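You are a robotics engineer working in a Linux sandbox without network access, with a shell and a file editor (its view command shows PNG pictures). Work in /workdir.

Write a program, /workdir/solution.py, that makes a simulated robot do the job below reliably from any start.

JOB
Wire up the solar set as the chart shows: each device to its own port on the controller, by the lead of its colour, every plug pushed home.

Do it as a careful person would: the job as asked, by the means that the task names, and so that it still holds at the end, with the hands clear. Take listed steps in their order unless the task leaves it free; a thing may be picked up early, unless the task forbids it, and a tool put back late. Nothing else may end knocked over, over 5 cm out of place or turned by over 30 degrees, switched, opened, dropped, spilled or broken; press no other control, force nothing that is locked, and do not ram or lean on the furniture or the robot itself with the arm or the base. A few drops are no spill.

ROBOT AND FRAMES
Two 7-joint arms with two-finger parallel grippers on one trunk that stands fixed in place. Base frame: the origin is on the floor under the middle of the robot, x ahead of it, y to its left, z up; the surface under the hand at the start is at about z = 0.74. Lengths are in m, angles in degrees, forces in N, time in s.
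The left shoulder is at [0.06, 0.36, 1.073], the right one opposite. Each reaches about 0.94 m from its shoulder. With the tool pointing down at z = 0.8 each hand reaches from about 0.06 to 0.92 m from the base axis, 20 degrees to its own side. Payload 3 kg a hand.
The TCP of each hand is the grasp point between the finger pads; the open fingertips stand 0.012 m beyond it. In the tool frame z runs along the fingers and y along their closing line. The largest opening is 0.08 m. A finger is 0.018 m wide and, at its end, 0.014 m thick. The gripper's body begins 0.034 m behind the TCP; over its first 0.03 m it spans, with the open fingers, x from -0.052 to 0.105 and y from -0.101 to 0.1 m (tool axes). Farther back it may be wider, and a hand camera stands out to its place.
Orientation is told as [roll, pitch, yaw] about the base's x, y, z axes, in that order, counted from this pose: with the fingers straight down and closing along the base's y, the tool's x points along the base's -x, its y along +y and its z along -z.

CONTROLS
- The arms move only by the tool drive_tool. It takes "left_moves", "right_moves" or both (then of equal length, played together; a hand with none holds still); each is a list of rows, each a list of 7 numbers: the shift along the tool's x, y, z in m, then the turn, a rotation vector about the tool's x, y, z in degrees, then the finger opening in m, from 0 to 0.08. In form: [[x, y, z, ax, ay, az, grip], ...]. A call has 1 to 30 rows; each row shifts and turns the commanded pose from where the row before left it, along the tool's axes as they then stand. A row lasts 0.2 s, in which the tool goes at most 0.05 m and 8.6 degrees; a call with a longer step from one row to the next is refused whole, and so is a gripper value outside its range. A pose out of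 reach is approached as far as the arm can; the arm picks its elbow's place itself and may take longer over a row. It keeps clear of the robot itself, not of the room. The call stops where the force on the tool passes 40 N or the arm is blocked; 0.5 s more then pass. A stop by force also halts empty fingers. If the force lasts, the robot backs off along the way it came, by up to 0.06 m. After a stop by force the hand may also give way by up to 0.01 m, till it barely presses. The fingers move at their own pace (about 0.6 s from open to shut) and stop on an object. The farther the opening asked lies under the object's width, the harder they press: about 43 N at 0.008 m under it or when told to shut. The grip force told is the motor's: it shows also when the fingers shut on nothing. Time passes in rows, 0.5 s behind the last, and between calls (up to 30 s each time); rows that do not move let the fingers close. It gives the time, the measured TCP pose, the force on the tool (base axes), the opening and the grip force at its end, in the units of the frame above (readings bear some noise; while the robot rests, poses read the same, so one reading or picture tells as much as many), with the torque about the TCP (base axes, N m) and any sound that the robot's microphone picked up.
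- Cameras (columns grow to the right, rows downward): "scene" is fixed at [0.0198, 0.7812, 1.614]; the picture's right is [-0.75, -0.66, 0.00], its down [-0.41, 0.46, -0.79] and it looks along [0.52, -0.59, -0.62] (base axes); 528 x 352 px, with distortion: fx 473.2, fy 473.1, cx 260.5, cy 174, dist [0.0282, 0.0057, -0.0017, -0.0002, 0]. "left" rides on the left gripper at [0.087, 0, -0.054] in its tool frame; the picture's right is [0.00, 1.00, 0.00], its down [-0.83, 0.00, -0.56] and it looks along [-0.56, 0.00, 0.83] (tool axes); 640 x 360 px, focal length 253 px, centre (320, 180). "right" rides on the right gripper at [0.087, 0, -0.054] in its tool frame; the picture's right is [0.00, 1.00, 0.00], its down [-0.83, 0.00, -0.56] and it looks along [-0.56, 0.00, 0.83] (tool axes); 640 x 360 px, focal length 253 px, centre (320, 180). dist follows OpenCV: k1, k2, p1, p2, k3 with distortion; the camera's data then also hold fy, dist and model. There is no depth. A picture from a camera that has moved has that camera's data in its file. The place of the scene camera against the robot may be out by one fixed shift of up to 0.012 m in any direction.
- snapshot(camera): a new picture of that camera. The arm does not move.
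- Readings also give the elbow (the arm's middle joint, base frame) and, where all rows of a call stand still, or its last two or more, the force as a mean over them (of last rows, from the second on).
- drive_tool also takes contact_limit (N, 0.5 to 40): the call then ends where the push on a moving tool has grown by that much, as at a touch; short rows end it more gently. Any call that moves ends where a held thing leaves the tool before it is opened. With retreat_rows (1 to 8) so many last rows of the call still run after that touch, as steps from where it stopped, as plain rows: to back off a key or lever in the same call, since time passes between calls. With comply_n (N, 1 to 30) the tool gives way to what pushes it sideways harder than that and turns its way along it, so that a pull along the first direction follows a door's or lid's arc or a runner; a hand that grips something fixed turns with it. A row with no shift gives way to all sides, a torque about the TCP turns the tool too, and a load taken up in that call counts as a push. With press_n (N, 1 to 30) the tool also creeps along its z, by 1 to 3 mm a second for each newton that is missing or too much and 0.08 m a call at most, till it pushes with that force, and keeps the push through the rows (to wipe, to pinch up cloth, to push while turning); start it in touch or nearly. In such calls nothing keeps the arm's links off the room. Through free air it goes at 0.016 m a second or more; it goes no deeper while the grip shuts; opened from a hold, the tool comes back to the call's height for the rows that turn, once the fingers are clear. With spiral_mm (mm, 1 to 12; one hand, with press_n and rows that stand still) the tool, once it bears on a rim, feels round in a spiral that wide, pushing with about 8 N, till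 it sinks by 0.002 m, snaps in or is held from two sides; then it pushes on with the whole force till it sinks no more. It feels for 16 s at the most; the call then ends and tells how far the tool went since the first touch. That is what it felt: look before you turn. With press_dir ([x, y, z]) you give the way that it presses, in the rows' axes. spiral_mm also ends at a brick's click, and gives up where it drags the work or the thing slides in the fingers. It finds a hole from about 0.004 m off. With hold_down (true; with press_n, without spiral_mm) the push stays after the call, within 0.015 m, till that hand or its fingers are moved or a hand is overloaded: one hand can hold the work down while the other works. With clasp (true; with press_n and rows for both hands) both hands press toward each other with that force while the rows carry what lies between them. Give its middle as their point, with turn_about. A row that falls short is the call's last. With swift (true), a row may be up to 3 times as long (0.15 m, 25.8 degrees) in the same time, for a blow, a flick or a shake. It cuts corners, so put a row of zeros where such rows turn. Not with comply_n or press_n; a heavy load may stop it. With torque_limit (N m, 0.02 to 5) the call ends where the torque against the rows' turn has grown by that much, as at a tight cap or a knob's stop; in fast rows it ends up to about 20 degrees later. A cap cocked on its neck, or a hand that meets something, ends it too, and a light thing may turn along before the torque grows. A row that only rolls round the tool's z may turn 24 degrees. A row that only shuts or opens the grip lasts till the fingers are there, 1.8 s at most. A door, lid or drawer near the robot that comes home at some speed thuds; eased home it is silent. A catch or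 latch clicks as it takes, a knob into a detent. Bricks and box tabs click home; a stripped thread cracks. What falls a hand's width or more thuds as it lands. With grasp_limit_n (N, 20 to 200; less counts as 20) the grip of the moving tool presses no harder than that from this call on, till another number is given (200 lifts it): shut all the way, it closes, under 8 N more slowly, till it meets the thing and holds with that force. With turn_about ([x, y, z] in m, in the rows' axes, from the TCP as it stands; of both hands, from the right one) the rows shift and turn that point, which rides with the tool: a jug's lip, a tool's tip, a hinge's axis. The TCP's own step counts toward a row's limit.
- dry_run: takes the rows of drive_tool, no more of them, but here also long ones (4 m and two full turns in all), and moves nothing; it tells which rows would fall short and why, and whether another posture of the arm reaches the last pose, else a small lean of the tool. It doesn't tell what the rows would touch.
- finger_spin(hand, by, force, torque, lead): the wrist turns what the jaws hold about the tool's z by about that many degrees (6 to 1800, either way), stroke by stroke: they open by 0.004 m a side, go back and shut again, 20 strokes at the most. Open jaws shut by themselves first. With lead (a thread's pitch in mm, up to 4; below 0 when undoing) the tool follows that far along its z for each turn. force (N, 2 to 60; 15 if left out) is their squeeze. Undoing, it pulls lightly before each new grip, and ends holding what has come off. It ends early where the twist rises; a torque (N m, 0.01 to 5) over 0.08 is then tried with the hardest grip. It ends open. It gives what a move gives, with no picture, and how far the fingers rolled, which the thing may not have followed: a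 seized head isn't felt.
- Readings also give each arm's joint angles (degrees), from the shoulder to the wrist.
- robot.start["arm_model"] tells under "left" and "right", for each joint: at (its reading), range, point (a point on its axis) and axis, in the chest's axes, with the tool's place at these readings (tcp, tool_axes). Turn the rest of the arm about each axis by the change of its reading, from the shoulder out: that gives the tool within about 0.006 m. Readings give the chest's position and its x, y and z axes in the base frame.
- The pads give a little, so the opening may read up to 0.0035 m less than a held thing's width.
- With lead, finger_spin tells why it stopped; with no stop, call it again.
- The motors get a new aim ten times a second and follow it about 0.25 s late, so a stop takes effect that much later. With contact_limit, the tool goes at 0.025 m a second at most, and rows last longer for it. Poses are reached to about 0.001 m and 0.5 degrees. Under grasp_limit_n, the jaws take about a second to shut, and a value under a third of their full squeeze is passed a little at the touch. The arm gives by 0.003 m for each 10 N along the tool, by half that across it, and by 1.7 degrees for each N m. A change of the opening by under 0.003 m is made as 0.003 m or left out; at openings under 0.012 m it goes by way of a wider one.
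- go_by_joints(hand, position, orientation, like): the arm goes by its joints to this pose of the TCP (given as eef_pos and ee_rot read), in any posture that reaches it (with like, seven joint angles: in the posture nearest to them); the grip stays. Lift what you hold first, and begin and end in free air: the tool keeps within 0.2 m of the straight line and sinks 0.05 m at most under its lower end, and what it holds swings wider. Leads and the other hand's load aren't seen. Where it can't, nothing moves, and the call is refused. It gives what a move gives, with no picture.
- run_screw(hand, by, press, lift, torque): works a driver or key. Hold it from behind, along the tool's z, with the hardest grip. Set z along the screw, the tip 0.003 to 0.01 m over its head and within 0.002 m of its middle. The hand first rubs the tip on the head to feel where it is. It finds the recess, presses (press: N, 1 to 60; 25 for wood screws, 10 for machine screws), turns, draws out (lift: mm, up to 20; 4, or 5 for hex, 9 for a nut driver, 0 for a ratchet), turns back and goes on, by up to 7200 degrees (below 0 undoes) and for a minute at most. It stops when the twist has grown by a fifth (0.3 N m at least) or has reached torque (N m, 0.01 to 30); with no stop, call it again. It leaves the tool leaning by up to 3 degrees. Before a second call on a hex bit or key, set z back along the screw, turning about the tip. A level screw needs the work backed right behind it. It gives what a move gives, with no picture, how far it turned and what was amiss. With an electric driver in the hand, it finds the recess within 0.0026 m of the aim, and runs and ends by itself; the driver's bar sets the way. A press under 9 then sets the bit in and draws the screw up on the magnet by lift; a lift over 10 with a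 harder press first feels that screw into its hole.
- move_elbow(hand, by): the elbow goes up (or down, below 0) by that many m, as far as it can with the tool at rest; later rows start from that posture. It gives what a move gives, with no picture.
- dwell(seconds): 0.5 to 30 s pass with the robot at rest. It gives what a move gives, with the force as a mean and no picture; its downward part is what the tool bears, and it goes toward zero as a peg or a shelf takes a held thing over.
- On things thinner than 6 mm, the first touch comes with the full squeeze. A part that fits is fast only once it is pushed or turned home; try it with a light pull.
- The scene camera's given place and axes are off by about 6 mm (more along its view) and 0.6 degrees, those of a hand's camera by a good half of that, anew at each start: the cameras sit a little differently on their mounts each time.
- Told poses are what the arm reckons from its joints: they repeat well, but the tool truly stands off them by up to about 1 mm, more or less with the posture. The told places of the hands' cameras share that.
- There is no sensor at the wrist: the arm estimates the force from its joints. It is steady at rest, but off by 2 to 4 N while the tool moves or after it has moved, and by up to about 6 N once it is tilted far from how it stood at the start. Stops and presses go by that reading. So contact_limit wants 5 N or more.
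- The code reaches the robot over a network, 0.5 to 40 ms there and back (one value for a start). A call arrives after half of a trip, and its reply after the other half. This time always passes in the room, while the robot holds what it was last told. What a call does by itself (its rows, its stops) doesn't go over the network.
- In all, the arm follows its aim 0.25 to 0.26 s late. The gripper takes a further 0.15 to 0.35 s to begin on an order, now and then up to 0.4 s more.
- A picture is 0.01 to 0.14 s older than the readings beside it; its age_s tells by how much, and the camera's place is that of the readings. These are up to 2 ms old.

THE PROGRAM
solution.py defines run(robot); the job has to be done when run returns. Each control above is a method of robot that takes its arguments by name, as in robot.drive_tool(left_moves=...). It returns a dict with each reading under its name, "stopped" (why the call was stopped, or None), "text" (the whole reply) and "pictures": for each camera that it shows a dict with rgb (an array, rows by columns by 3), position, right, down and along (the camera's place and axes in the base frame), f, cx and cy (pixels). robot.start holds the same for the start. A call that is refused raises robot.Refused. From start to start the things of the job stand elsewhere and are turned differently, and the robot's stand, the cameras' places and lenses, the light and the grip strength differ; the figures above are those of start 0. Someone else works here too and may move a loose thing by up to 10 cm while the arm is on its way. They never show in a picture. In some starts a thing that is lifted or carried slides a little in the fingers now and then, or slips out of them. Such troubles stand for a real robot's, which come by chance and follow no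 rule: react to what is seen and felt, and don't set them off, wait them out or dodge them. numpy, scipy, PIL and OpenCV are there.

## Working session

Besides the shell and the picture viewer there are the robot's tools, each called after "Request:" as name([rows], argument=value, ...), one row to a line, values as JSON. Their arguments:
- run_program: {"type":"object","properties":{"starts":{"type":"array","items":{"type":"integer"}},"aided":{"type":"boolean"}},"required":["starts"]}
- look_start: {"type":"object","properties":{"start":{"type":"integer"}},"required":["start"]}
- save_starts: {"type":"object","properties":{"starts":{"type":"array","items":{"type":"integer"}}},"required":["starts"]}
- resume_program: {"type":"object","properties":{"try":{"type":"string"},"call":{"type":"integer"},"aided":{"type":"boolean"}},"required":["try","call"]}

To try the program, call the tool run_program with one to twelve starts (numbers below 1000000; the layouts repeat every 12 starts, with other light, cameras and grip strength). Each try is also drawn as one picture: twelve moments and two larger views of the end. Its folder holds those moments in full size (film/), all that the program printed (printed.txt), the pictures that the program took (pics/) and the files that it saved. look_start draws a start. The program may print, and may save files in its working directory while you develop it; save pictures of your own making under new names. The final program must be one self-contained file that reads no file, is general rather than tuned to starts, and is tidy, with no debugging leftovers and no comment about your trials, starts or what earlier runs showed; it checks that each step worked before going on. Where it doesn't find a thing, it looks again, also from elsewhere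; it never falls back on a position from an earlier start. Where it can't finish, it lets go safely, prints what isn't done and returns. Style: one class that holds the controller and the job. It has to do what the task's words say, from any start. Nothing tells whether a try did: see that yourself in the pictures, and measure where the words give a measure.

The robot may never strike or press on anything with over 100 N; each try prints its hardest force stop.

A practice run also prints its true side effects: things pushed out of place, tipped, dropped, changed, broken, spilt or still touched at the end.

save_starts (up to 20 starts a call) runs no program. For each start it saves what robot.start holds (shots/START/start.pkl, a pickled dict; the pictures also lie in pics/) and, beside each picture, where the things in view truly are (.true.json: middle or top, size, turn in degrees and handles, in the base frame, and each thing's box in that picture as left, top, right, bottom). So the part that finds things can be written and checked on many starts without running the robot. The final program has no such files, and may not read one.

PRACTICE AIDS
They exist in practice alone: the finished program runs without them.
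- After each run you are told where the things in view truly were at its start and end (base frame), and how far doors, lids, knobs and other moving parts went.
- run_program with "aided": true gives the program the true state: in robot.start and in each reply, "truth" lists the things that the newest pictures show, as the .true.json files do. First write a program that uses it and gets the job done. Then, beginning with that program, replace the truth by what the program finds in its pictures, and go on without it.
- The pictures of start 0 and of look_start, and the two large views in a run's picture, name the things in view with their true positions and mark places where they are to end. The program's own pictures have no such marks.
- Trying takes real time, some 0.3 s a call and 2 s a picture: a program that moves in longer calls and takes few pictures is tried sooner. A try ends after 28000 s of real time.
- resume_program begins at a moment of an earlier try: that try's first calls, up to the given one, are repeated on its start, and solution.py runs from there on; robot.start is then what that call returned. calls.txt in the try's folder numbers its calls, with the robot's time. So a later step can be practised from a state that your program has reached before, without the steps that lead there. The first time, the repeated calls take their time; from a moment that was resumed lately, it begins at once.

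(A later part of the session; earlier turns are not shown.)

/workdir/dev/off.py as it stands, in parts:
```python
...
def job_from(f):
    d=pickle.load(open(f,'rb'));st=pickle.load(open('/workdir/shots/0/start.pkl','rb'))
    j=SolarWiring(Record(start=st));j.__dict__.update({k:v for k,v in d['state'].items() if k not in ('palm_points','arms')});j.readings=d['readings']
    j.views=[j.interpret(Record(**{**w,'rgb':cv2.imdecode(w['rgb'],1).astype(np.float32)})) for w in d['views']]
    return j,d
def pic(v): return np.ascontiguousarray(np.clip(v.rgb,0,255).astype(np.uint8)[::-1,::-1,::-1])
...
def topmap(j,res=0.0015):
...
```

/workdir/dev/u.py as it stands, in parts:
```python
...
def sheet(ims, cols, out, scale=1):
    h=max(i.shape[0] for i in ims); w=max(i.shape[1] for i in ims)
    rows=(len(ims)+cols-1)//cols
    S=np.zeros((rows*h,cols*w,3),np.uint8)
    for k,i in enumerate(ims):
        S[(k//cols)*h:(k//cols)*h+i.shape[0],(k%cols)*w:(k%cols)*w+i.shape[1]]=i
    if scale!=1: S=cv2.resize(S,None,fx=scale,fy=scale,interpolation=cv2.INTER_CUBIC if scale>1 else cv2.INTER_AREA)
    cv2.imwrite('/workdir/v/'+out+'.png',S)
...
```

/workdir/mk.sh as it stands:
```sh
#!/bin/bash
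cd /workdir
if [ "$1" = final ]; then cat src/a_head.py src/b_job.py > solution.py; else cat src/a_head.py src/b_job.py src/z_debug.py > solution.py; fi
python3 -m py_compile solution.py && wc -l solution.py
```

```bash
cd /workdir && sed -n 361,713p src/b_job.py
```

```text
        """What a hand has to keep clear of: fixed boxes, other plugs and cables, all but the plug it goes for."""
        others = [(other.centre, other.axes) for plugs in self.plugs.values() for other in plugs if other is not plug]
        others += [(self.sockets[key] + UP * HALF_LENGTH, axes) for key, axes in self.seated.items()]
        shape = np.vstack([PLUG_BODY, PLUG_BODY[:4] * [0, 1, 1], [[PIN_TIP, 0, 0], [-TAIL, 0, 0], [-0.021, 0, 0]]])
        hard = np.vstack([np.full((1, 3), 9.0)] + [middle + shape @ axes.T for middle, axes in others])
        soft = [np.full((1, 3), 9.0)]
        for colour, points in self.cables.items():
            if plug is None or colour != plug.colour:
                soft.append(points)
            elif cable_stays:
                soft.append(points[box_distance((points - plug.centre) @ plug.axes, np.array([[-0.04, 0.02, -0.012, 0.012, -0.02, 0.03]])) > 0])
        return Record(boxes=self.fixed_boxes(), hard=hard, soft=np.vstack(soft))

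    def crowding(self, goal, things, opening, narrowest=2 * HALF_WIDTH):
        """A cost for how near a hand comes to things on its way down to a pose; infinite if it would hit one."""
        fingers = finger_boxes(narrowest, opening)
        palm = goal.position + self.palm_points @ goal.axes.T
        tips = goal.position + np.vstack([corners(box) for box in fingers]) @ goal.axes.T
        points = np.vstack([palm, tips])
        near = things.boxes[((things.boxes[:, 0::2] < points.max(0) + 0.02) & (things.boxes[:, 1::2] > points.min(0) - 0.02)).all(1)]
        fixed = min(box_distance(points, near).min() if len(near) else 1.0, palm[:, 2].min() - self.table)
        if fixed < 0.004:
            return np.inf
        hard, soft = (points[np.linalg.norm(points - goal.position, axis=1) < 0.16] for points in (things.hard, things.soft))
        lifts = np.array([0.0, 0.012, 0.03, 0.06])[:, None, None] * UP
        plugs = box_distance((hard - goal.position - lifts) @ goal.axes, np.vstack([fingers, PALM])).min(initial=1.0)
        if plugs < 0.0005:
            return np.inf
        local = (soft - goal.position - lifts) @ goal.axes
        pinched = (box_distance(local[0], finger_boxes(0.0, opening)) < 0.001).sum()
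        brushed = (box_distance(local, np.vstack([fingers, PALM])) < 0.003).any(0).sum()
        return (max(0.012 - fixed, 0) * 200 + max(0.006 - plugs, 0) * 300 + 0.6 * min(pinched, 12) + 0.35 * np.sqrt(brushed)
                + self.misgivings(goal))

    def misgivings(self, goal):
        """A cost for poses like those in which a step has failed."""
        return sum((np.linalg.norm(goal.position - failed.position) < 0.025)
                   * (1 + 3 * np.exp(-(np.linalg.norm(goal.axes - failed.axes) / 0.35) ** 2)) for failed in self.failures)

    def grasp_pose(self, plug, tilt, skew, back, lift):
        """The pose that takes a plug by its sides, the camera on the pin's side."""
        axis = plug.axes[:, 0]
        tilt += np.degrees(np.arcsin(-axis[2]))
        position = plug.centre - back * axis + UP * (finger_drop(tilt) - HALF_WIDTH + lift)
        position[2] = max(position[2], self.table + finger_drop(tilt) + lift)
        return pose(position, bearing(-axis) + skew, tilt)

    def grasps(self, hand, plug, tilts, backs):
        """The best ways in which a hand can take a plug. Tilts and backs are listed with their costs."""
        things, ways = self.obstacles(plug), []
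        for (tilt, tilt_cost), (back, back_cost), skew, lift in itertools.product(tilts, backs, (0, 15, -15, 28, -28), (0.003, 0.0055)):
            goal = self.grasp_pose(plug, tilt, skew, back, lift)
            cost = tilt_cost + back_cost + (skew / 18) ** 2 + (lift - 0.003) * 300 + strain(hand, goal)
            ways += [Record(cost=cost + (self.AJAR - opening) * 100, style=(tilt, skew, back, lift), pose=goal, opening=opening + 0.0004 * abs(skew))
                     for opening in (self.AJAR, 0.023)]
        return cheapest(ways, lambda way: self.crowding(way.pose, things, way.opening), 2)

    def cable_grasps(self, hand, colour, plug):
        """The best ways in which a hand can take a cable near its loose plug, or far from its seated one if that isn't seen."""
        start = plug.centre - TAIL * plug.axes[:, 0] if plug else self.anchor(colour)
        sections, things, ways = cable_sections(self.cables[colour], start) if start is not None else [], self.obstacles(), []
        for rank, section in enumerate(sections if plug else sections[::-1]):
            length, way = (TAIL + section.length, section.way) if plug else (0.17, -section.way)
            for turn, tilt in itertools.product((0, 180), (0, 15, -15)) if 0.045 < length < 0.25 else ():
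                goal = raised(pose(section.point, bearing(way) + turn, tilt), self.table + finger_drop(tilt) + 0.001)
                ways.append(Record(cost=3 + 0.2 * rank + abs(tilt) / 20 + strain(hand, goal), style=None, pose=goal, opening=0.022,
                                   length=length, turn=turn, section=section))

        def crowding(way):
            local = (things.soft - way.section.point) @ plug_axes(way.section.way)
            foreign = things.soft[(np.abs(local) > [0.03, 0.008, 0.015]).any(1)]
            return self.crowding(way.pose, Record(boxes=things.boxes, hard=things.hard, soft=foreign), way.opening, 2 * CABLE_RADIUS)

        return cheapest(ways, crowding, 3)

    def pushes(self, hand, key, held, things):
        """The best poses in which a hand can push a held plug home, all turned differently."""
        options = []
        for yaw in range(-90, 91, 5):
            goal = upright_over(self.sockets[key], held, yaw, HALF_LENGTH - PIN_TIP)
            options.append(Record(cost=strain(hand, goal) + (yaw / 70) ** 2, pose=goal))
        best = []
        for push in cheapest(options, lambda option: self.crowding(option.pose, things, self.AJAR), len(options)):
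            if all(abs(push.pose.yaw - other.pose.yaw) > 15 for other in best):
                best.append(push)
        return best[:4]

    def anchor(self, colour):
        """Where this lead's cable leaves its seated plug, if it has one."""
        return next((self.sockets[key] + UP * (HALF_LENGTH + TAIL) for key in self.seated if key[0] == colour), None)

    def carry_route(self, hand, start, goal):
        return [self.above(hand, start, self.CARRY), self.above(hand, goal, self.CARRY), goal]

    def arm_cost(self, plan):
        """Lays out the route of a plan that takes something up and sets it down, and gives the cost of the best posture for it."""
        grasp = plan.way.pose
        plan.route = ([self.above(plan.hand, grasp, self.TRAVEL), grasp] + self.carry_route(plan.hand, grasp, plan.goal)
                      + [self.above(plan.hand, plan.goal, self.TRAVEL)])
        cost = self.postures(plan.hand, plan.route)[0].cost
        return cost if cost < 8 else np.inf

    def plan_connection(self, colour):
        """The best way to take a plug of this colour as it lies and push it into the lead's next socket."""
        key, plans = self.open_sockets(colour)[0], []
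        for plug, hand in itertools.product(self.plugs[colour], HANDS):
            things = self.obstacles(plug, cable_stays=False)
            left_at_edge = sum(max(self.bench[0] + 0.09 - other.centre[0], 0) for other in self.plugs[colour] if other is not plug)
            for way in self.grasps(hand, plug, ((-45, 0.0), (-40, 0.5), (-50, 0.5)), ((0.007, 0.0), (0.01, 0.5), (0.004, 0.7))):
                for push in self.pushes(hand, key, as_held(plug, way.pose), things):
                    cost = way.cost + push.cost + 30 * left_at_edge + abs(wrapped(push.pose.yaw - way.pose.yaw)) / 120
                    plans.append(Record(cost=cost, hand=hand, colour=colour, plug=plug, way=way, key=key, goal=push.pose))
        return next(iter(cheapest(plans, self.arm_cost, 1, 32)), None)

    def resting_places(self, colour, plug, origin):
        """Places and directions in which to lay a plug, each with a plan for connecting it from there."""
        things, anchor = self.obstacles(plug or Record(colour=colour), cable_stays=False), self.anchor(colour)
        held, key = Record(centre=np.array([-0.003, 0.0, 0.013]), axis=unit([1.0, 0.0, 1.0])), self.open_sockets(colour)[0]
        pushes = {hand: self.pushes(hand, key, held, things) for hand in HANDS}
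        places = []
        for spot in level_grid(*(self.bench + [0.07, -0.09, 0.1, -0.1]), self.table + HALF_WIDTH, 0.025).reshape(-1, 3):
            room, distance = np.linalg.norm((np.vstack([things.hard, things.soft]) - spot)[:, :2], axis=1).min(), np.linalg.norm(spot - origin)
            if anchor is None:
                natural, cost = bearing(plug.axes[:, 0]), 15 * distance
            else:
                span = np.linalg.norm((spot - anchor)[:2])
                natural, cost = bearing(spot - anchor), 4 * distance + 12 * abs(span - 0.28) + (np.inf if span > self.SPAN else 0)
            cost += 30 * max(0.07 - room, 0) + 25 * max(self.bench[0] + 0.11 - spot[0], 0) + 60 * max(0.05 - distance, 0)
            if room > 0.022 and box_distance(spot[None], things.boxes)[0] > 0.04 and cost < np.inf:
                for turn, hand in itertools.product((0, 25, -25, 50, -50, 80, -80), HANDS):
                    laid = Record(centre=spot, axes=plug_axes(heading(natural + turn)), hand=hand, pushes=pushes[hand], things=things)
                    laid.way = Record(pose=self.grasp_pose(laid, -45, 0, 0.007, 0.003))
                    laid.cost = cost + (turn / 40) ** 2 + 2 * strain(hand, laid.way.pose) + min([np.inf] + [push.cost for push in laid.pushes])
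                    places.append(laid)
        return cheapest(places, lambda laid: self.crowding(laid.way.pose, things, 0.06), 150, 600)

    def plan_transfer(self, colour):
        """The best way to move a plug of this colour to a better place, by its body or else by its cable."""
        plans = []
        for plug in self.plugs[colour] or [None]:
            ways = {hand: self.cable_grasps(hand, colour, plug)
                    + (self.grasps(hand, plug, ((-20, 0.0), (0, 0.2), (-45, 0.3), (15, 0.6)), ((0.004, 0.0), (0.0, 0.3), (0.009, 0.3))) if plug else [])
                    for hand in HANDS}
            origins = [way.pose.position for hand in HANDS for way in ways[hand]]
            for laid in self.resting_places(colour, plug, plug.centre if plug else origins[0]) if origins else ():
                for hand, way in ((hand, way) for hand in HANDS for way in ways[hand]):
                    if way.style:
                        goal = self.grasp_pose(laid, way.style[0], 0, way.style[2], way.style[3] + 0.001)
                    else:
                        goal = pose(laid.centre - way.length * laid.axes[:, 0] + 0.013 * UP, bearing(laid.axes[:, 0]) + way.turn, way.pose.tilt)
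                    cost = way.cost + laid.cost + strain(hand, goal) + abs(wrapped(goal.yaw - way.pose.yaw)) / 90
                    plans.append(Record(cost=cost, hand=hand, colour=colour, plug=plug, way=way, laid=laid, goal=goal))

        def both_moves(plan):
            laid = plan.laid
            if not hasattr(laid, 'onward'):
                laid.onward = min(self.arm_cost(Record(hand=laid.hand, way=laid.way, goal=push.pose)) for push in laid.pushes[:2])
            return laid.onward + self.arm_cost(plan) if laid.onward < np.inf else np.inf

        plans = cheapest(plans, lambda plan: self.crowding(plan.goal, plan.laid.things, self.AJAR), 30, 600)
        return next(iter(cheapest(plans, both_moves, 1)), None)

    # ------------------------------------------------------------------------------------------ handling

    def fail(self, goal):
        self.failures.append(goal)
        return False

    def holds_plug(self, hand):
        return 0.0105 < self.readings[hand + '_opening'] < 0.0155

    def withdraw(self, hand):
        """Opens the fingers a little and takes the hand back and up."""
        self.set_fingers(hand, max(self.opening[hand], self.AJAR - 0.003))
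        here = self.where(hand)
        self.feel(hand, [shifted(here, -0.04 * here.axes[:, 2])])
        self.rise(hand)

    def approach(self, plan):
        """Brings the open hand to just over its grasp, the other one out of the way."""
        hand, grasp = plan.hand, plan.way.pose
        self.park(*(other for other in HANDS if other != hand))
        if not self.swing_to(hand, plan.route):
            return False
        self.opening[hand] = plan.way.opening + 0.012
        return self.move({hand: [self.above(hand, grasp, self.CARRY)]}) and self.feel(hand, [shifted(grasp, 0.045 * UP)])

    def grip(self, hand, grasp, opening):
        """Goes down around a plug or cable and shuts the fingers. True if the hand got there."""
        self.opening[hand] = opening
        self.move({hand: [shifted(grasp, 0.03 * UP)]})
        self.rest()
        if not (self.feel(hand, [grasp], 8, 0.004) or self.is_at(hand, grasp, 0.003)):
            return False
        self.set_fingers(hand, 0.0)
        return True

    def take_plug(self, plan):
        """Takes a plug after a close look at it. Gives how it sits in the hand, or None."""
        hand, plug = plan.hand, plan.plug
        seen = fit_plug([self.interpret(*self.photograph(hand))], plug.colour, plug.centre, plug.axes, LYING_SLACK)
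        if seen.views and (seen.fill < 0.55 or seen.spill > 0.4 or np.linalg.norm(seen.centre - plug.centre) > 0.012):
            return None
        if not self.grip(hand, self.grasp_pose(seen, *plan.way.style), plan.way.opening) or not self.holds_plug(hand):
            return None
        held = as_held(seen, self.where(hand))
        self.feel(hand, [shifted(self.where(hand), 0.05 * UP)])
        if self.holds_plug(hand) and self.points_forward(hand, plug.colour, held):
            return held
        self.set_down(hand, plan.way.pose)
        return None

    def points_forward(self, hand, colour, held):
        """Whether it is the pin, and not the cable, that sticks out of the fingers."""
        view = self.interpret(*self.photograph(hand))
        beyond = held.centre + np.linspace(0.026, 0.04, 8)[:, None, None] * held.axis + np.outer(np.linspace(-0.004, 0.004, 5), [0, 1, 0])
        return sample(view, view.shares[colour], view.tool.position + beyond @ view.tool.axes.T).max(1).min() < 0.7

    def set_down(self, hand, goal):
        """Lowers what the hand holds to a pose near by, until it touches."""
        arrived = self.feel(hand, [shifted(goal, 0.02 * UP)])
        if arrived:
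            self.feel(hand, [shifted(goal, 0.001 * UP)], 8, 0.004)
        return arrived

    def put_back(self, plan):
        """Lays whatever the hand still holds down where it was taken from."""
        if self.readings[plan.hand + '_opening'] > 0.0015:
            self.feel(plan.hand, self.carry_route(plan.hand, self.where(plan.hand), plan.way.pose)[:2])
            self.set_down(plan.hand, plan.way.pose)

    def clear_socket(self, hand, over, sweep):
        """Feels for the top beside a socket and wipes cables off it with the pin. Gives the TCP's height at the touch."""
        level, top = attitude(over.yaw, 0), None
        for side in (1, -1, 1, -1):
            beside = shifted(over, level @ [0, 0.008 * side, 0])
            self.feel(hand, [raised(beside, over.position[2] + 0.009 if top is None else top + 0.003)], 8)
            self.rest()
            self.feel(hand, [shifted(beside, -0.009 * UP)], 5, 0.001)
            touch = self.where(hand).position[2]
            if top is not None and touch > top - 0.0012:
                return min(top, touch)
            top = touch
            middle = shifted(over, UP * (top + 0.001 - over.position[2]))
            turns = np.linspace(0, 3 * np.pi, 16)
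            ring = np.column_stack([-0.016 * np.sin(turns), 0.011 * side * np.cos(turns), 0 * turns]) * sweep
            self.feel(hand, [shifted(self.where(hand), 0.001 * UP)] + [shifted(middle, level @ point) for point in ring], 10)
        return top

    def insert(self, hand, key, held, yaw):
        """Pushes the held plug into the socket under it until it clicks and its shoulder is down. True if it is home."""
        over, ahead = upright_over(self.sockets[key], held, yaw), heading(yaw)
        nudges, sweep, clicked = [0.0 * ahead, 0.004 * ahead, -0.008 * ahead, None], 1.0, False
        for attempts_left in (4, 3, 2, 1, 0):
            top = self.clear_socket(hand, over, sweep)
            self.feel(hand, [shifted(over, UP * (top + 0.002 - over.position[2]))], 10)
            if not self.holds_plug(hand):
                return False
            down = (-UP @ self.where(hand).axes).tolist()
            self.readings = self.robot.drive_tool(**{hand + '_moves': [[0.0] * 7] * 8}, press_n=28, press_dir=down, spiral_mm=5)
            here, clicked = self.where(hand), 'snap' in self.readings['text'].partition('heard')[2]
            depth = top - here.position[2]
            if clicked and (depth > PIN_TIP - HALF_LENGTH - 0.0013 or not attempts_left):
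                return True
            if not self.feel(hand, [raised(here, top + 0.012)], 38, 0.003) and clicked:
                return True
            if depth > 0.0025:
                over, sweep = shifted(over, (here.position - over.position) * [1, 1, 0]), sweep + 0.4
            elif nudges[0] is None:
                break
            else:
                over = shifted(over, nudges.pop(0))
        return False

    def connect(self, plan):
        hand, yaw = plan.hand, plan.goal.yaw
        held = self.approach(plan) and self.take_plug(plan)
        if not held:
            return self.fail(plan.way.pose)
        over = upright_over(self.sockets[plan.key], held, yaw, 0.015)
        if self.feel(hand, self.carry_route(hand, self.where(hand), over)) and self.insert(hand, plan.key, held, yaw):
            self.seated[plan.key] = plug_axes(-UP, self.where(hand).axes[:, 1])
            return True
        self.put_back(plan)
        return self.fail(plan.goal)

    def transfer(self, plan):
        hand, way = plan.hand, plan.way
        if not self.approach(plan):
            return self.fail(way.pose)
        if way.style:
            taken, route = self.take_plug(plan), self.carry_route(hand, way.pose, plan.goal)[:2]
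        else:
            taken = self.grip(hand, way.pose, way.opening) and 0.001 < self.readings[hand + '_opening'] < 0.007
            height = np.clip(way.length + 0.03, 0.11, self.TRAVEL)
            over = shifted(plan.goal, plan.laid.axes[:, 0] * max(way.length - 0.05, 0))
            route = [self.above(hand, way.pose, height), self.above(hand, over, height)]
        if not taken:
            return self.fail(way.pose)
        if self.feel(hand, route) and self.set_down(hand, plan.goal):
            return True
        self.put_back(plan)
        return self.fail(plan.goal)

    # ------------------------------------------------------------------------------------------ the job

    def advance(self, colour):
        """Does the next thing that this lead needs. None if nothing can be done for it now, else whether it worked."""
        connection = self.plan_connection(colour)
        transfer = None if connection and connection.cost < 10 else self.plan_transfer(colour)
        if connection and (not transfer or connection.cost < transfer.cost + 4):
            plan, action = connection, self.connect
        elif transfer:
            plan, action = transfer, self.transfer
        else:
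            return None
        worked = action(plan)
        if self.where(plan.hand).position[2] < self.table + self.CARRY or self.opening[plan.hand] == 0:
            self.withdraw(plan.hand)
        return worked

    def wire_up(self):
        """Looks, does one step, and looks again, until every socket holds its plug."""
        shifts = itertools.cycle([(0.05, 0.04, 0.02), (-0.05, -0.02, 0.01), (0.03, -0.04, 0.04)])
        for _ in range(40):
            self.survey()
            todo = self.agenda()
            if not todo or min(self.setbacks[colour] for colour in todo) > 11:
                return
            if not self.plugs[todo[0]]:
                self.survey(next(shifts))
            if not self.advance(todo[0]):
                self.setbacks[todo[0]] += 1

    def finish(self):
        """Lets go, clears the hands and tells what isn't done."""
        for hand in HANDS:
            if self.opening[hand] == 0:
                self.withdraw(hand)
        if self.centre is not None:
            self.park(*HANDS)
        missing = [f'{colour} lead at the {CHART[colour] if end == "device" else "controller"}'
                   for colour in COLOURS for _, end in self.open_sockets(colour)]
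        print('Not done: ' + ', '.join(missing) if missing else 'All five leads are plugged in.')


def run(robot):
    job = SolarWiring(robot)
    try:
        if job.find_controller() and job.measure_set():
            job.wire_up()
    finally:
        job.finish()
```

```bash
cd /workdir && cat src/z_debug.py && cat lg.sh && cat dev/off.py && ls dev runs
```

```text
# ======================================================================= practice only
import pickle, time, traceback
np.set_printoptions(precision=4, suppress=True, linewidth=200)
class Tap:
    def __init__(s, robot):
        s.r = robot; s.start = robot.start; s.Refused = robot.Refused; s.n = 0; s.t = 0.0; s.truth = robot.start.get('truth'); s.pics = 0
    def __getattr__(s, name):
        def call(**kw):
            try: r = getattr(s.r, name)(**kw)
            except s.r.Refused as e:
                log('    REFUSED', name, {k: np.round(v, 3).tolist() if not isinstance(v, str) else v for k, v in kw.items() if 'moves' not in k}, str(e)[:260].replace('\n', ' ')); raise
            t0 = s.t; s.n += 1; s.t = r.get('t', s.t)
            if name == 'snapshot': s.truth = r.get('truth'); s.pics += 1
            if 'spiral_mm' in kw:
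                h = [k for k in kw if 'moves' in k][0][:-6]; T = r['text']
                log('    SPIRAL', f'{s.t - t0:.1f}s', 'depth', mm(TOP[0] - r[h + '_eef_pos'][2]), 'went', [l.split(':')[1] for l in T.split('\n') if 'first touch:' in l], 'snap' if 'snap' in T.partition('heard')[2] else '', 'F', r[h + '_wrist_force'], 'rot', mm((np.array(r[h + '_ee_rot']) - s.last[h + '_ee_rot']) / 1000), str(r.get('stopped')).partition('):')[2][:50], T.split('\n')[-1][:120] if not r.get('stopped') else '')
            elif (r.get('stopped') and kw.get('contact_limit') != 5) or 'heard' in r['text']:
                log('   ', name, {k: v for k, v in kw.items() if k in ('contact_limit', 'press_n', 'hand')}, 'STOP', str(r.get('stopped'))[:110], [l[:90] for l in r['text'].split('\n') if 'heard' in l or 'first touch' in l])
            if name != 'snapshot': s.last = r
            return r
        return call
def log(*a):
    with open('log.txt', 'a') as f: f.write(f'[{TAP.n} {TAP.t:.0f}s] ' + ' '.join(str(x) for x in a) + '\n')
def mm(v): return np.round(np.asarray(v) * 1000, 1).tolist()
_fit = fit_plug
def fit_plug(*a):
    global LASTFIT
    LASTFIT = _fit(*a); return LASTFIT
LAST = []
class Debug(SolarWiring):
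    def rel(s, p): return np.round((np.asarray(p) - np.r_[s.centre[:2], s.table]) * 1000).astype(int).tolist()
    def true(s, colour, near):
        c = [np.array(t['centre']) for t in TAP.truth or [] if t['name'] == colour + ' plug']
        return min(c, key=lambda x: np.linalg.norm(x - near)) if c else None
    def keep(s, tag, views, **extra):
        d = dict(state={k: v for k, v in s.__dict__.items() if k not in ('robot', 'views', 'readings', 'arms')}, truth=TAP.truth, readings={k: v for k, v in s.readings.items() if k not in ('pictures', 'arm_model', 'truth')},
                 views=[{**{k: v for k, v in w.__dict__.items() if k not in ('shares', 'cover', 'lookalike')}, 'rgb': cv2.imencode('.png', w.rgb.astype(np.uint8))[1]} for w in views], **extra)
        pickle.dump(d, open(f'k{TAP.n:04d}_{tag}.pkl', 'wb'))
    def shots(s, h, tag):
        ims = [TAP.snapshot(camera=c)['pictures'][c]['rgb'][::-1 if c != 'scene' else 1, ::-1 if c != 'scene' else 1, ::-1][:352] for c in (h, 'scene')]
        cv2.imwrite(f'x{TAP.n:04d}_{tag}.jpg', np.hstack(ims))
    def photograph(s, *h):
        LAST[:] = super().photograph(*h); return list(LAST)
    def move(s, routes, step=0.045, **kw):
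        ok = super().move(routes, step, **kw)
        if not ok and kw.get('contact_limit') != 5:
            for h, g in routes.items():
                w = s.where(h); log('   move failed', h, 'off', mm(w.position - g[-1].position), round(w.yaw - g[-1].yaw), round(w.tilt - g[-1].tilt), 'goal', s.rel(g[-1].position) if s.centre is not None else '', round(g[-1].yaw), 'F', s.readings[h + '_wrist_force'], 'q', np.round(s.readings[h + '_joint angles']).astype(int).tolist())
        return ok
    def swing_to(s, h, route):
        ok = super().swing_to(h, route)
        if not ok: log('   swing failed', h, route[0].position, round(route[0].yaw), round(route[0].tilt))
        return ok
    def measure_set(s):
        ok = super().measure_set(); log('set', ok, s.centre, {k[0]: s.rel(v) for k, v in s.sockets.items() if k[1] == 'device'}); return ok
    def survey(s, *a, **k):
        before = set(s.seated); super().survey(*a, **k); s.keep('survey', s.views)
        if before - set(s.seated): log('UNSEATED', before - set(s.seated))
        log('SURVEY', ' '.join(f'{c[0]}{s.rel(p.centre)}@{bearing(p.axes[:, 0]):.0f}' for c in COLOURS for p in s.plugs[c]), 'missing', [c for c in COLOURS if len(s.plugs[c]) < len(s.open_sockets(c))])
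    def advance(s, colour):
        if len(STEPS) >= 24: raise RuntimeError('too many steps')
        r = super().advance(colour); log('=>', colour, r); STEPS.append(colour[0] + {True: '+', False: '-', None: '?'}[r] + KIND.pop() if KIND else colour[0] + '?'); return r
    def connect(s, p):
        KIND[:] = ['']; log('CONNECT', p.key, p.hand, s.rel(p.plug.centre), 'style', p.way.style, round(p.way.opening, 3), f'gcost {p.way.cost:.1f} cost {p.cost:.1f} yaw {p.way.pose.yaw:.0f}->{p.goal.yaw:.0f}'); return super().connect(p)
    def transfer(s, p):
        KIND[:] = ['t' if p.way.style else 'c']; log('TRANSFER', p.colour, p.hand, s.rel(p.plug.centre) if p.plug else None, 'style', p.way.style or f'cable {p.way.length:.3f}', 'to', s.rel(p.laid.centre), f'@{bearing(p.laid.axes[:, 0]):.0f} gcost {p.way.cost:.1f} cost {p.cost:.1f}'); return super().transfer(p)
    def set_fingers(s, h, o):
        w = super().set_fingers(h, o)
        if o == 0: log('   shut', w, s.readings[h + '_finger_force'])
        return w
    def take_plug(s, p):
        r = super().take_plug(p)
        if not r: log('   take failed', f'fill {LASTFIT.fill:.2f} spill {LASTFIT.spill:.2f}', mm(LASTFIT.centre - p.plug.centre)); s.keep('takefail', LAST, plug=p.plug)
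        return r
    def points_forward(s, h, colour, held):
        r = super().points_forward(h, colour, held); w = s.where(h); t = s.true(colour, w.position); A = plug_axes(held.axis, (0, 1, 0)); f = LASTFIT
        log('   held', r, mm(held.centre @ A), 'true', None if t is None else mm((t - w.position) @ w.axes @ A), f'fill {f.fill:.2f} spill {f.spill:.2f} open {s.readings[h + "_opening"]}')
        s.keep('held', LAST, colour=colour, held=held, hand=h); return r
    def feel(s, h, goals, limit=SolarWiring.SNAG, step=0.02):
        r = super().feel(h, goals, limit, step)
        if limit == 5: TOUCH.append(s.where(h).position[2])
        elif not r and limit >= 10: s.shots(h, 'snag')
        return r
    def clear_socket(s, h, over, sweep):
        TOUCH[:] = []; t0 = TAP.t; top = super().clear_socket(h, over, sweep); log('   touches', mm(np.array(TOUCH) - over.position[2]), f'{TAP.t - t0:.0f}s'); TOP[:] = [top, over]; return top
    def insert(s, h, key, held, yaw):
        t0 = TAP.t; r = super().insert(h, key, held, yaw); w = s.where(h)
        log('   insert', r, 'depth', mm(TOP[0] - w.position[2]), 'off', mm((w.position - upright_over(s.sockets[key], held, yaw).position) @ attitude(yaw, 0) * [-1, 1, -1]), f'{TAP.t - t0:.0f}s', 'F', s.readings[h + '_wrist_force'])
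        if not r: s.keep('insertfail', s.photograph(h), key=key, held=held, hand=h)
        return r
STEPS, KIND, TOUCH, TOP = [], [], [], []
_run, SolarWiring = run, Debug
def run(robot):
    global TAP
    TAP = Tap(robot); t = time.time()
    try: _run(TAP)
    except Exception: log(traceback.format_exc()); print(traceback.format_exc()[-600:])
    print(' '.join(STEPS), f'{TAP.t:.0f}s real {time.time() - t:.0f}s')
#!/bin/bash
# usage: lg.sh run fromcall tocall [width]
awk -v a=${2:-0} -v b=${3:-99999} '{n=substr($1,2)+0; if(n>=a && n<=b) print}' /workdir/runs/$1/log.txt | grep -v -E "shut 0.013|force on the tool changed|=> .* True" | sed -e 's/, /,/g; s/ missing \[\]//; s/ spill 0.0[0-9]//; s/ open 0.013[0-9]//; s/drive_tool //; s/    */ /; s/contact_limit/cl/; s/ it sank and bears again.*//' | cut -c1-${4:-190}
import sys,pickle,glob,time; sys.path.insert(0,'/workdir')
import importlib.util
src=open('/workdir/src/a_head.py').read()+open('/workdir/src/b_job.py').read()
exec(compile(src,'job','exec'),globals())
from u import sheet
np.set_printoptions(precision=4, suppress=True, linewidth=200)
def mm(v): return np.round(np.asarray(v) * 1000, 1).tolist()
def rel(s,p): return np.round((np.asarray(p) - np.r_[s.centre[:2], s.table]) * 1000).astype(int).tolist()
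def job_from(f):
    d=pickle.load(open(f,'rb'));st=pickle.load(open('/workdir/shots/0/start.pkl','rb'))
    j=SolarWiring(Record(start=st));j.__dict__.update({k:v for k,v in d['state'].items() if k not in ('palm_points','arms')});j.readings=d['readings']
    j.views=[j.interpret(Record(**{**w,'rgb':cv2.imdecode(w['rgb'],1).astype(np.float32)})) for w in d['views']]
    return j,d
def pic(v): return np.ascontiguousarray(np.clip(v.rgb,0,255).astype(np.uint8)[::-1,::-1,::-1])
BGR=dict(red=(0,0,255),yellow=(0,255,255),blue=(255,80,0),white=(255,255,255),green=(0,255,0))
def topmap(j,res=0.0015):
    x0,y0=j.centre[0]+0.22,j.centre[1]+0.5;im=np.full((int(0.45/res),int(1/res),3),60,np.uint8)
    P=lambda p:(int((y0-p[1])/res),int((x0-p[0])/res))
    for b,_ in j.solids: cv2.rectangle(im,P(b[[0,2]]),P(b[[1,3]]),(120,120,120),1)
    for k,s in j.sockets.items(): cv2.circle(im,P(s),7,BGR[k[0]],-1 if k in j.seated else 1)
    for c,pts in j.cables.items():
        for p in pts[np.argsort(pts[:,2])]: cv2.circle(im,P(p),1,tuple(int(x*(0.5 if p[2]<j.table+0.008 else 1)) for x in BGR[c]),-1)
    for c,ps in j.plugs.items():
        for p in ps: cv2.arrowedLine(im,P(p.centre-0.02*p.axes[:,0]),P(p.centre+0.03*p.axes[:,0]),(255,0,255),1,tipLength=0.3)
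    return im,P
def files(run,tag=''): return sorted(glob.glob(f'/workdir/runs/{run}/k*{tag}*.pkl'))
dev:
base.py
c1.py
cal.pkl
d6.py
d9.py
e1.py
e2.py
e3.py
e4.py
e5.py
first.pkl
h2.py
h3.py
held.pkl
hv.py
k1.py
k2.py
k3.py
kin.py
lay.py
o1.py
o2.py
off.py
p1.py
p2.py
p3.py
p4.py
q1.py
q2.py
r1.py
seat.pkl
seat.py
sv.py
u.py

runs:
002_start0
003_start0
004_start0
006_start20
007_start12
007_start13
007_start14
007_start18
007_start22
007_start23
008_start0
008_start10
008_start2
008_start8
009_start0
009_start3
009_start5
009_start6
010_start3
011_start0
011_start1
011_start10
011_start11
011_start2
011_start3
011_start4
011_start5
011_start6
011_start7
011_start8
011_start9
012_start6
013_start5
014_start6
015_start4
016_start3
```

```bash
cd /workdir && cat dev/sv.py dev/p4.py dev/d6.py dev/d9.py; for s in 0 1 2 3 4 5 6 7 8 9 10 11; do echo -n "$s: "; tail -n 2 runs/011_start$s/printed.txt | tr '\n' ' '; echo; done; nproc
```

```text
from off import *
# usage: sv.py run tag first count [cols] [view]
run,tag,a,n=sys.argv[1],sys.argv[2],int(sys.argv[3]),int(sys.argv[4]);cols=int(sys.argv[5]) if len(sys.argv)>5 else 3
ims=[]
for f in [f for f in files(run,tag) if int(f.split('/k')[-1][:4])>=a][:n]:
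    d=pickle.load(open(f,'rb'));V=d['views']
    if len(sys.argv)>6: W=[V[int(k)] for k in sys.argv[6]]
    else: W=[min(V,key=lambda w:abs(w['position'][1]-d['state']['centre'][1]-0.03))]
    for w in W:
        im=np.ascontiguousarray(cv2.imdecode(w['rgb'],1)[::-1,::-1,::-1]);cv2.putText(im,f.split('/k')[-1][:4],(5,350),0,0.8,(0,255,255),2);ims.append(im)
sheet(ims,cols,'a')
from off import *
def show(j,c):
    t=time.time();p=j.plan_connection(c);t1=time.time()-t
    if p: print('  ',c,'connect',p.key[1],p.hand,rel(j,p.plug.centre),p.way.style,f'g{p.way.cost:.1f} y{p.way.pose.yaw:.0f}>{p.goal.yaw:.0f} cost {p.cost:.1f}',np.round(p.joints).astype(int).tolist(),f'{t1:.1f}s')
    if not p or p.cost>10:
        t=time.time();p=j.plan_transfer(c)
        if p: print('  ',c,'transfer',p.hand,p.plug and rel(j,p.plug.centre),p.way.style or round(p.way.length,3),rel(j,p.laid.centre),f'@{bearing(p.laid.axes[:,0]):.0f} g{p.way.cost:.1f} cost {p.cost:.1f} {time.time()-t:.1f}s')
        else: print('  ',c,'no transfer',f'{time.time()-t:.1f}s')
def resurvey(j):
    V=j.views;j.overview=lambda *a:V;j.survey()
if __name__=='__main__':
  for r in sys.argv[1:]:
    j,d=job_from(files(r,'survey')[0]);resurvey(j);print(r,j.agenda())
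    for c in COLOURS: show(j,c)
from off import *
j,d=job_from(glob.glob('/workdir/runs/011_start6/k0481*')[0])
print(j.arms['right']['range'].tolist())
c='yellow';key=(c,'port');hand='right'
plug=j.plugs[c][0]
things=j.obstacles(plug,cable_stays=False)
w=j.grasps(hand, plug, ((-45, 0.0), (-40, 0.5), (-50, 0.5)), ((0.007, 0.0), (0.01, 0.5), (0.004, 0.7)))[0]
p=j.pushes(hand,key,as_held(plug,w.pose),things)[0]
plan=Record(hand=hand,way=w,goal=p.pose);j.arm_cost(plan)
boxes=j.fixed_boxes()
seen=[]
for P in j.postures(hand,plan.route)[:14]:
    if any(np.abs(P.joints-s).max()<6 for s in seen): continue
    seen.append(P.joints)
    q=P.joints[None];out=[]
    for g in plan.route[:1]+course(hand,plan.route,0.09,25):
        q=steer(j.arms[hand],q,g,3);a=arm_chain(j.arms[hand],q);e,wr,fl=a.pivots[:,3],a.pivots[:,4],a.pivots[:,6]
        out.append((q[0],(box_distance(np.stack([e,(e+wr)/2,wr,fl],1),boxes)-ARM_RADII).min(),e[0,2]))
    Q=np.array([o[0] for o in out]);print(round(P.cost,1),np.round(Q.min(0)).astype(int),np.round(Q.max(0)).astype(int),'gap',round(min(o[1] for o in out),3),'elbow',round(min(o[2] for o in out),3))
for hand in HANDS:
  for tilt in (45,40):
    g=pose(p.pose.position,0,tilt)
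    print(hand,tilt,[(np.round(P.joints).astype(int).tolist(),round(P.cost,1)) for P in j.postures(hand,[g,g])[:30:6]])
from off import *
j,d=job_from(glob.glob('/workdir/runs/011_start9/k0574*')[0])
c='red';plug=j.plugs[c][0]
im,P=topmap(j,0.001)
S=cable_sections(j.cables[c],plug.centre-TAIL*plug.axes[:,0])
for s in S:
    print(rel(j,s.point),round(s.length,3),round(bearing(s.way)));cv2.circle(im,P(s.point),4,(255,0,255),1)
for hand in HANDS:
    print(hand,[(rel(j,w.pose.position),round(w.length,3),round(w.cost,1),w.pose.yaw) for w in j.cable_grasps(hand,c,plug)])
    print([(w.style,round(w.cost,1)) for w in j.grasps(hand, plug, ((-20, 0.0), (0, 0.2), (-45, 0.3), (15, 0.6)), ((0.004, 0.0), (0.0, 0.3), (0.009, 0.3)))])
    print([(w.style,round(w.cost,1)) for w in j.grasps(hand, plug, ((-20, 0.0), (0, 0.2), (-45, 0.3), (15, 0.6),(30,1)), ((0.004, 0.0), (0.0, 0.3), (-0.006, 0.3),(-0.011,1)))])
print([t for t in d['truth'] if 'red' in t['name']])
sheet([im,pic(j.views[0]),pic(j.views[1]),pic(j.views[2]),pic(j.views[3])][:1]+[],1,'a')
0: All five leads are plugged in. w+ w+ b+c b+ b+c b+t b+ r+ r+t r+ g+ g+t g+ y+ y+t y+ 1394s real 2271s 
1: All five leads are plugged in. g+ g+t g+ b+ b+t b+t b+ r+ r+ y+ y-c y+t y+ w? w+t w+t w+t w+ w+c w+ 1639s real 2640s 
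2: All five leads are plugged in. w+ w+ g+ g+t g+ b+ b+t b+ r+ r+t r+ y? y+t y+t y+ y+ 1378s real 2299s 
3: All five leads are plugged in. w+ w+t w+ g+ g+t g+ b+ b+t b+ r+ r+ y+ y+t y+ 1450s real 2523s 
4: All five leads are plugged in. w+ w+t w+ g+ g+ b+ b+ r+ r- r+ y+t y+ y+t y+ 1320s real 2281s 
5: All five leads are plugged in. w+ w+ g+ g+ r+ r+ b+ b+t b+ y+ y+t y+ 1143s real 1962s 
6: Not done: yellow lead at the controller, yellow lead at the panel w+ w+ g+ g+t g+ b+ b+t b+ r+ r+t r+ y+t y? y? y? y? y? y? y? y? y? y? y? y? 1271s real 2062s 
7: All five leads are plugged in. w+ w+t w+ g+ g+t g+ b+ b+t b+ r+ r+ y+ y+t y+t y+ 1418s real 2407s 
8: All five leads are plugged in. w+ w+t w+ b+ b+ r+ r+t r+ g+ g-c g+c g+c g+ y+ y+t y+ 1436s real 2775s 
9:  w+ w+t w+ g+ g+t g+ b+c b+ b+t b+ r- r- r+t r+ r-t r-t y+ y+t y+ r-t r-t r-t r-t r-t 1992s real 3212s 
10:  w+ w+t w+ g+ g+t g+ b- b+c b+ b+t b+ r? r-t r? r- y+ y+t y+ r- r? r- r? r? r-c 1573s real 2345s 
11: All five leads are plugged in. w+ w+t w+ g+ g+t g+ b+ b+c b- b+ r+ r+ y+ y+t y+ 1528s real 2936s 
2
```

```bash
cd /workdir && cat solution.py | tail -80 | cut -c1-220
```

```text
        if not self.approach(plan):
            return self.fail(way.pose)
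        if way.style:
            taken, route = self.take_plug(plan), self.carry_route(hand, way.pose, plan.goal)[:2]
        else:
            taken = self.grip(hand, way.pose, way.opening) and 0.001 < self.readings[hand + '_opening'] < 0.007
            height = np.clip(way.length + 0.03, 0.11, self.TRAVEL)
            over = shifted(plan.goal, plan.laid.axes[:, 0] * max(way.length - 0.05, 0))
            route = [self.above(hand, way.pose, height), self.above(hand, over, height)]
        if not taken:
            return self.fail(way.pose)
        if self.feel(hand, route) and self.set_down(hand, plan.goal):
            return True
        self.put_back(plan)
        return self.fail(plan.goal)

    # ------------------------------------------------------------------------------------------ the job

    def advance(self, colour):
        """Does the next thing that this lead needs. None if nothing can be done for it now, else whether it worked."""
        connection = self.plan_connection(colour)
        transfer = None if connection and connection.cost < 10 else self.plan_transfer(colour)
        if connection and (not transfer or connection.cost < transfer.cost + 4):
            plan, action = connection, self.connect
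        elif transfer:
            plan, action = transfer, self.transfer
        else:
            return None
        worked = action(plan)
        if self.where(plan.hand).position[2] < self.table + self.CARRY or self.opening[plan.hand] == 0:
            self.withdraw(plan.hand)
        return worked

    def wire_up(self):
        """Looks, does one step, and looks again, until every socket holds its plug."""
        shifts = itertools.cycle([(0.05, 0.04, 0.02), (-0.05, -0.02, 0.01), (0.03, -0.04, 0.04)])
        for _ in range(40):
            self.survey()
            todo = self.agenda()
            if not todo or min(self.setbacks[colour] for colour in todo) > 11:
                return
            if not self.plugs[todo[0]]:
                self.survey(next(shifts))
            if not self.advance(todo[0]):
                self.setbacks[todo[0]] += 1

    def finish(self):
        """Lets go, clears the hands and tells what isn't done."""
        for hand in HANDS:
            if self.opening[hand] == 0:
                self.withdraw(hand)
        if self.centre is not None:
            self.park(*HANDS)
        missing = [f'{colour} lead at the {CHART[colour] if end == "device" else "controller"}'
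                   for colour in COLOURS for _, end in self.open_sockets(colour)]
        print('Not done: ' + ', '.join(missing) if missing else 'All five leads are plugged in.')


def run(robot):
    job = SolarWiring(robot)
    try:
        if job.find_controller() and job.measure_set():
            job.wire_up()
    finally:
        job.finish()
def run(robot):
    r = robot.start; h = 'left' if r['left_opening'] < 0.02 else 'right'
    j = SolarWiring.__new__(SolarWiring); j.robot = robot; j.readings = r; j.opening = {h: 0.0}
    def show(tag):
        s = robot.snapshot(camera=h); w = j.where(h)
        t = min((t for t in s['truth'] if 'plug' in t['name']), key=lambda t: np.linalg.norm(t['centre'] - w.position))
        print(tag, w.position, round(w.yaw, 1), round(w.tilt, 1), j.readings[h + '_wrist_force'], t['centre'], 'tilt', t['tilt'], 'yaw', t['yaw'], 'snap' in j.readings['text'].partition('heard')[2], j.readings['stopped']
        cv2.imwrite(tag + '.png', cv2.resize(s['pictures'][h]['rgb'][::-1, ::-1, ::-1][20:240, 220:420], None, fx=2, fy=2))
    show('a')
    down = -UP @ j.where(h).axes
    j.readings = robot.drive_tool(**{h + '_moves': [[0.0] * 7] * 8}, press_n=28, press_dir=down.tolist()); show('b')
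    if 'snap' in j.readings['text'].partition('heard')[2]: return
    tip = (np.array([-0.003, 0, 0.013]) + 0.02 * down).tolist()
    rows = [[0, 0, 0, 0, a, 0, 0] for a in [2] * 4 + [-2] * 8 + [2] * 4]
    j.readings = robot.drive_tool(**{h + '_moves': rows}, press_n=28, press_dir=down.tolist(), turn_about=tip); show('c')
```

```bash
cd /workdir && ./mk.sh && cd dev && cat u.py && cat > v1.py <<'E'
from off import *
ims=[]
for f in sys.argv[1:]:
    r,k=f.split(':');j,d=job_from(glob.glob(f'/workdir/runs/{r}/k{int(k):04d}*')[0])
    ims+=[topmap(j,0.0016)[0]]
    v=min(j.views,key=lambda w:abs(w.position[1]-j.centre[1]-0.03));ims.append(pic(v))
sheet(ims,2,'a')
E
python3 v1.py 011_start9:574 011_start10:414 011_start1:623 011_start8:376
```

```text
1273 solution.py
import pickle, cv2, numpy as np, glob, sys
def load(run):
    f = glob.glob(f'/workdir/runs/{run}*/shots.pkl')[0]
    return pickle.load(open(f,'rb'))
def bgr(p, flip=True):
    im = p['rgb'][:,:,::-1]
    if im.shape[1]==640 and flip: im = im[::-1,::-1]
    return np.ascontiguousarray(im)
def sheet(ims, cols, out, scale=1):
    h=max(i.shape[0] for i in ims); w=max(i.shape[1] for i in ims)
    rows=(len(ims)+cols-1)//cols
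    S=np.zeros((rows*h,cols*w,3),np.uint8)
    for k,i in enumerate(ims):
        S[(k//cols)*h:(k//cols)*h+i.shape[0],(k%cols)*w:(k%cols)*w+i.shape[1]]=i
    if scale!=1: S=cv2.resize(S,None,fx=scale,fy=scale,interpolation=cv2.INTER_CUBIC if scale>1 else cv2.INTER_AREA)
    cv2.imwrite('/workdir/v/'+out+'.png',S)
from scipy.spatial.transform import Rotation as Rot
np.set_printoptions(precision=4, suppress=True, linewidth=200)
R0 = np.diag([-1.0, 1.0, -1.0])
def rot_of(rpy): return Rot.from_euler('xyz', rpy, degrees=True).as_matrix() @ R0
def axes(p): return np.array([p['right'],p['down'],p['along']])
def proj(p,X):
    c=(np.asarray(X)-p['position'])@axes(p).T
    return np.stack([p['cx']+p['f']*c[...,0]/c[...,2],p['cy']+p['f']*c[...,1]/c[...,2]],-1)
def ray(p,uv):
    d=np.array([(uv[0]-p['cx'])/p['f'],(uv[1]-p['cy'])/p['f'],1])@axes(p); return d/np.linalg.norm(d)
def plane(p,o,a,b,na,nb,res):
    "ortho image: columns along a, rows along b, centred on o"
    U,V=np.meshgrid((np.arange(na)-na/2)*res,(np.arange(nb)-nb/2)*res)
    X=np.asarray(o)+U[...,None]*np.asarray(a)+V[...,None]*np.asarray(b)
    uv=proj(p,X).astype(np.float32)
    return cv2.remap(np.ascontiguousarray(p['rgb'][:,:,::-1]),uv[...,0],uv[...,1],cv2.INTER_CUBIC)
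def tri(obs):
    A=np.zeros((3,3));b=np.zeros(3)
    for p,uv in obs:
        d=ray(p,uv);M=np.eye(3)-np.outer(d,d);A+=M;b+=M@p['position']
    X=np.linalg.solve(A,b)
    return X,[float(np.linalg.norm(proj(p,X)-uv).round(1)) for p,uv in obs]
def grid(im,res,step=0.01):
    h,w=im.shape[:2];o=im.copy();n=step/res
    for k in range(-40,41):
        c=(0,0,255) if k==0 else ((0,255,255) if k%5==0 else (255,255,0))
        cv2.line(o,(int(w/2+k*n),0),(int(w/2+k*n),h),c);cv2.line(o,(0,int(h/2+k*n)),(w,int(h/2+k*n)),c)
    return cv2.addWeighted(im,0.7,o,0.3,0)
```

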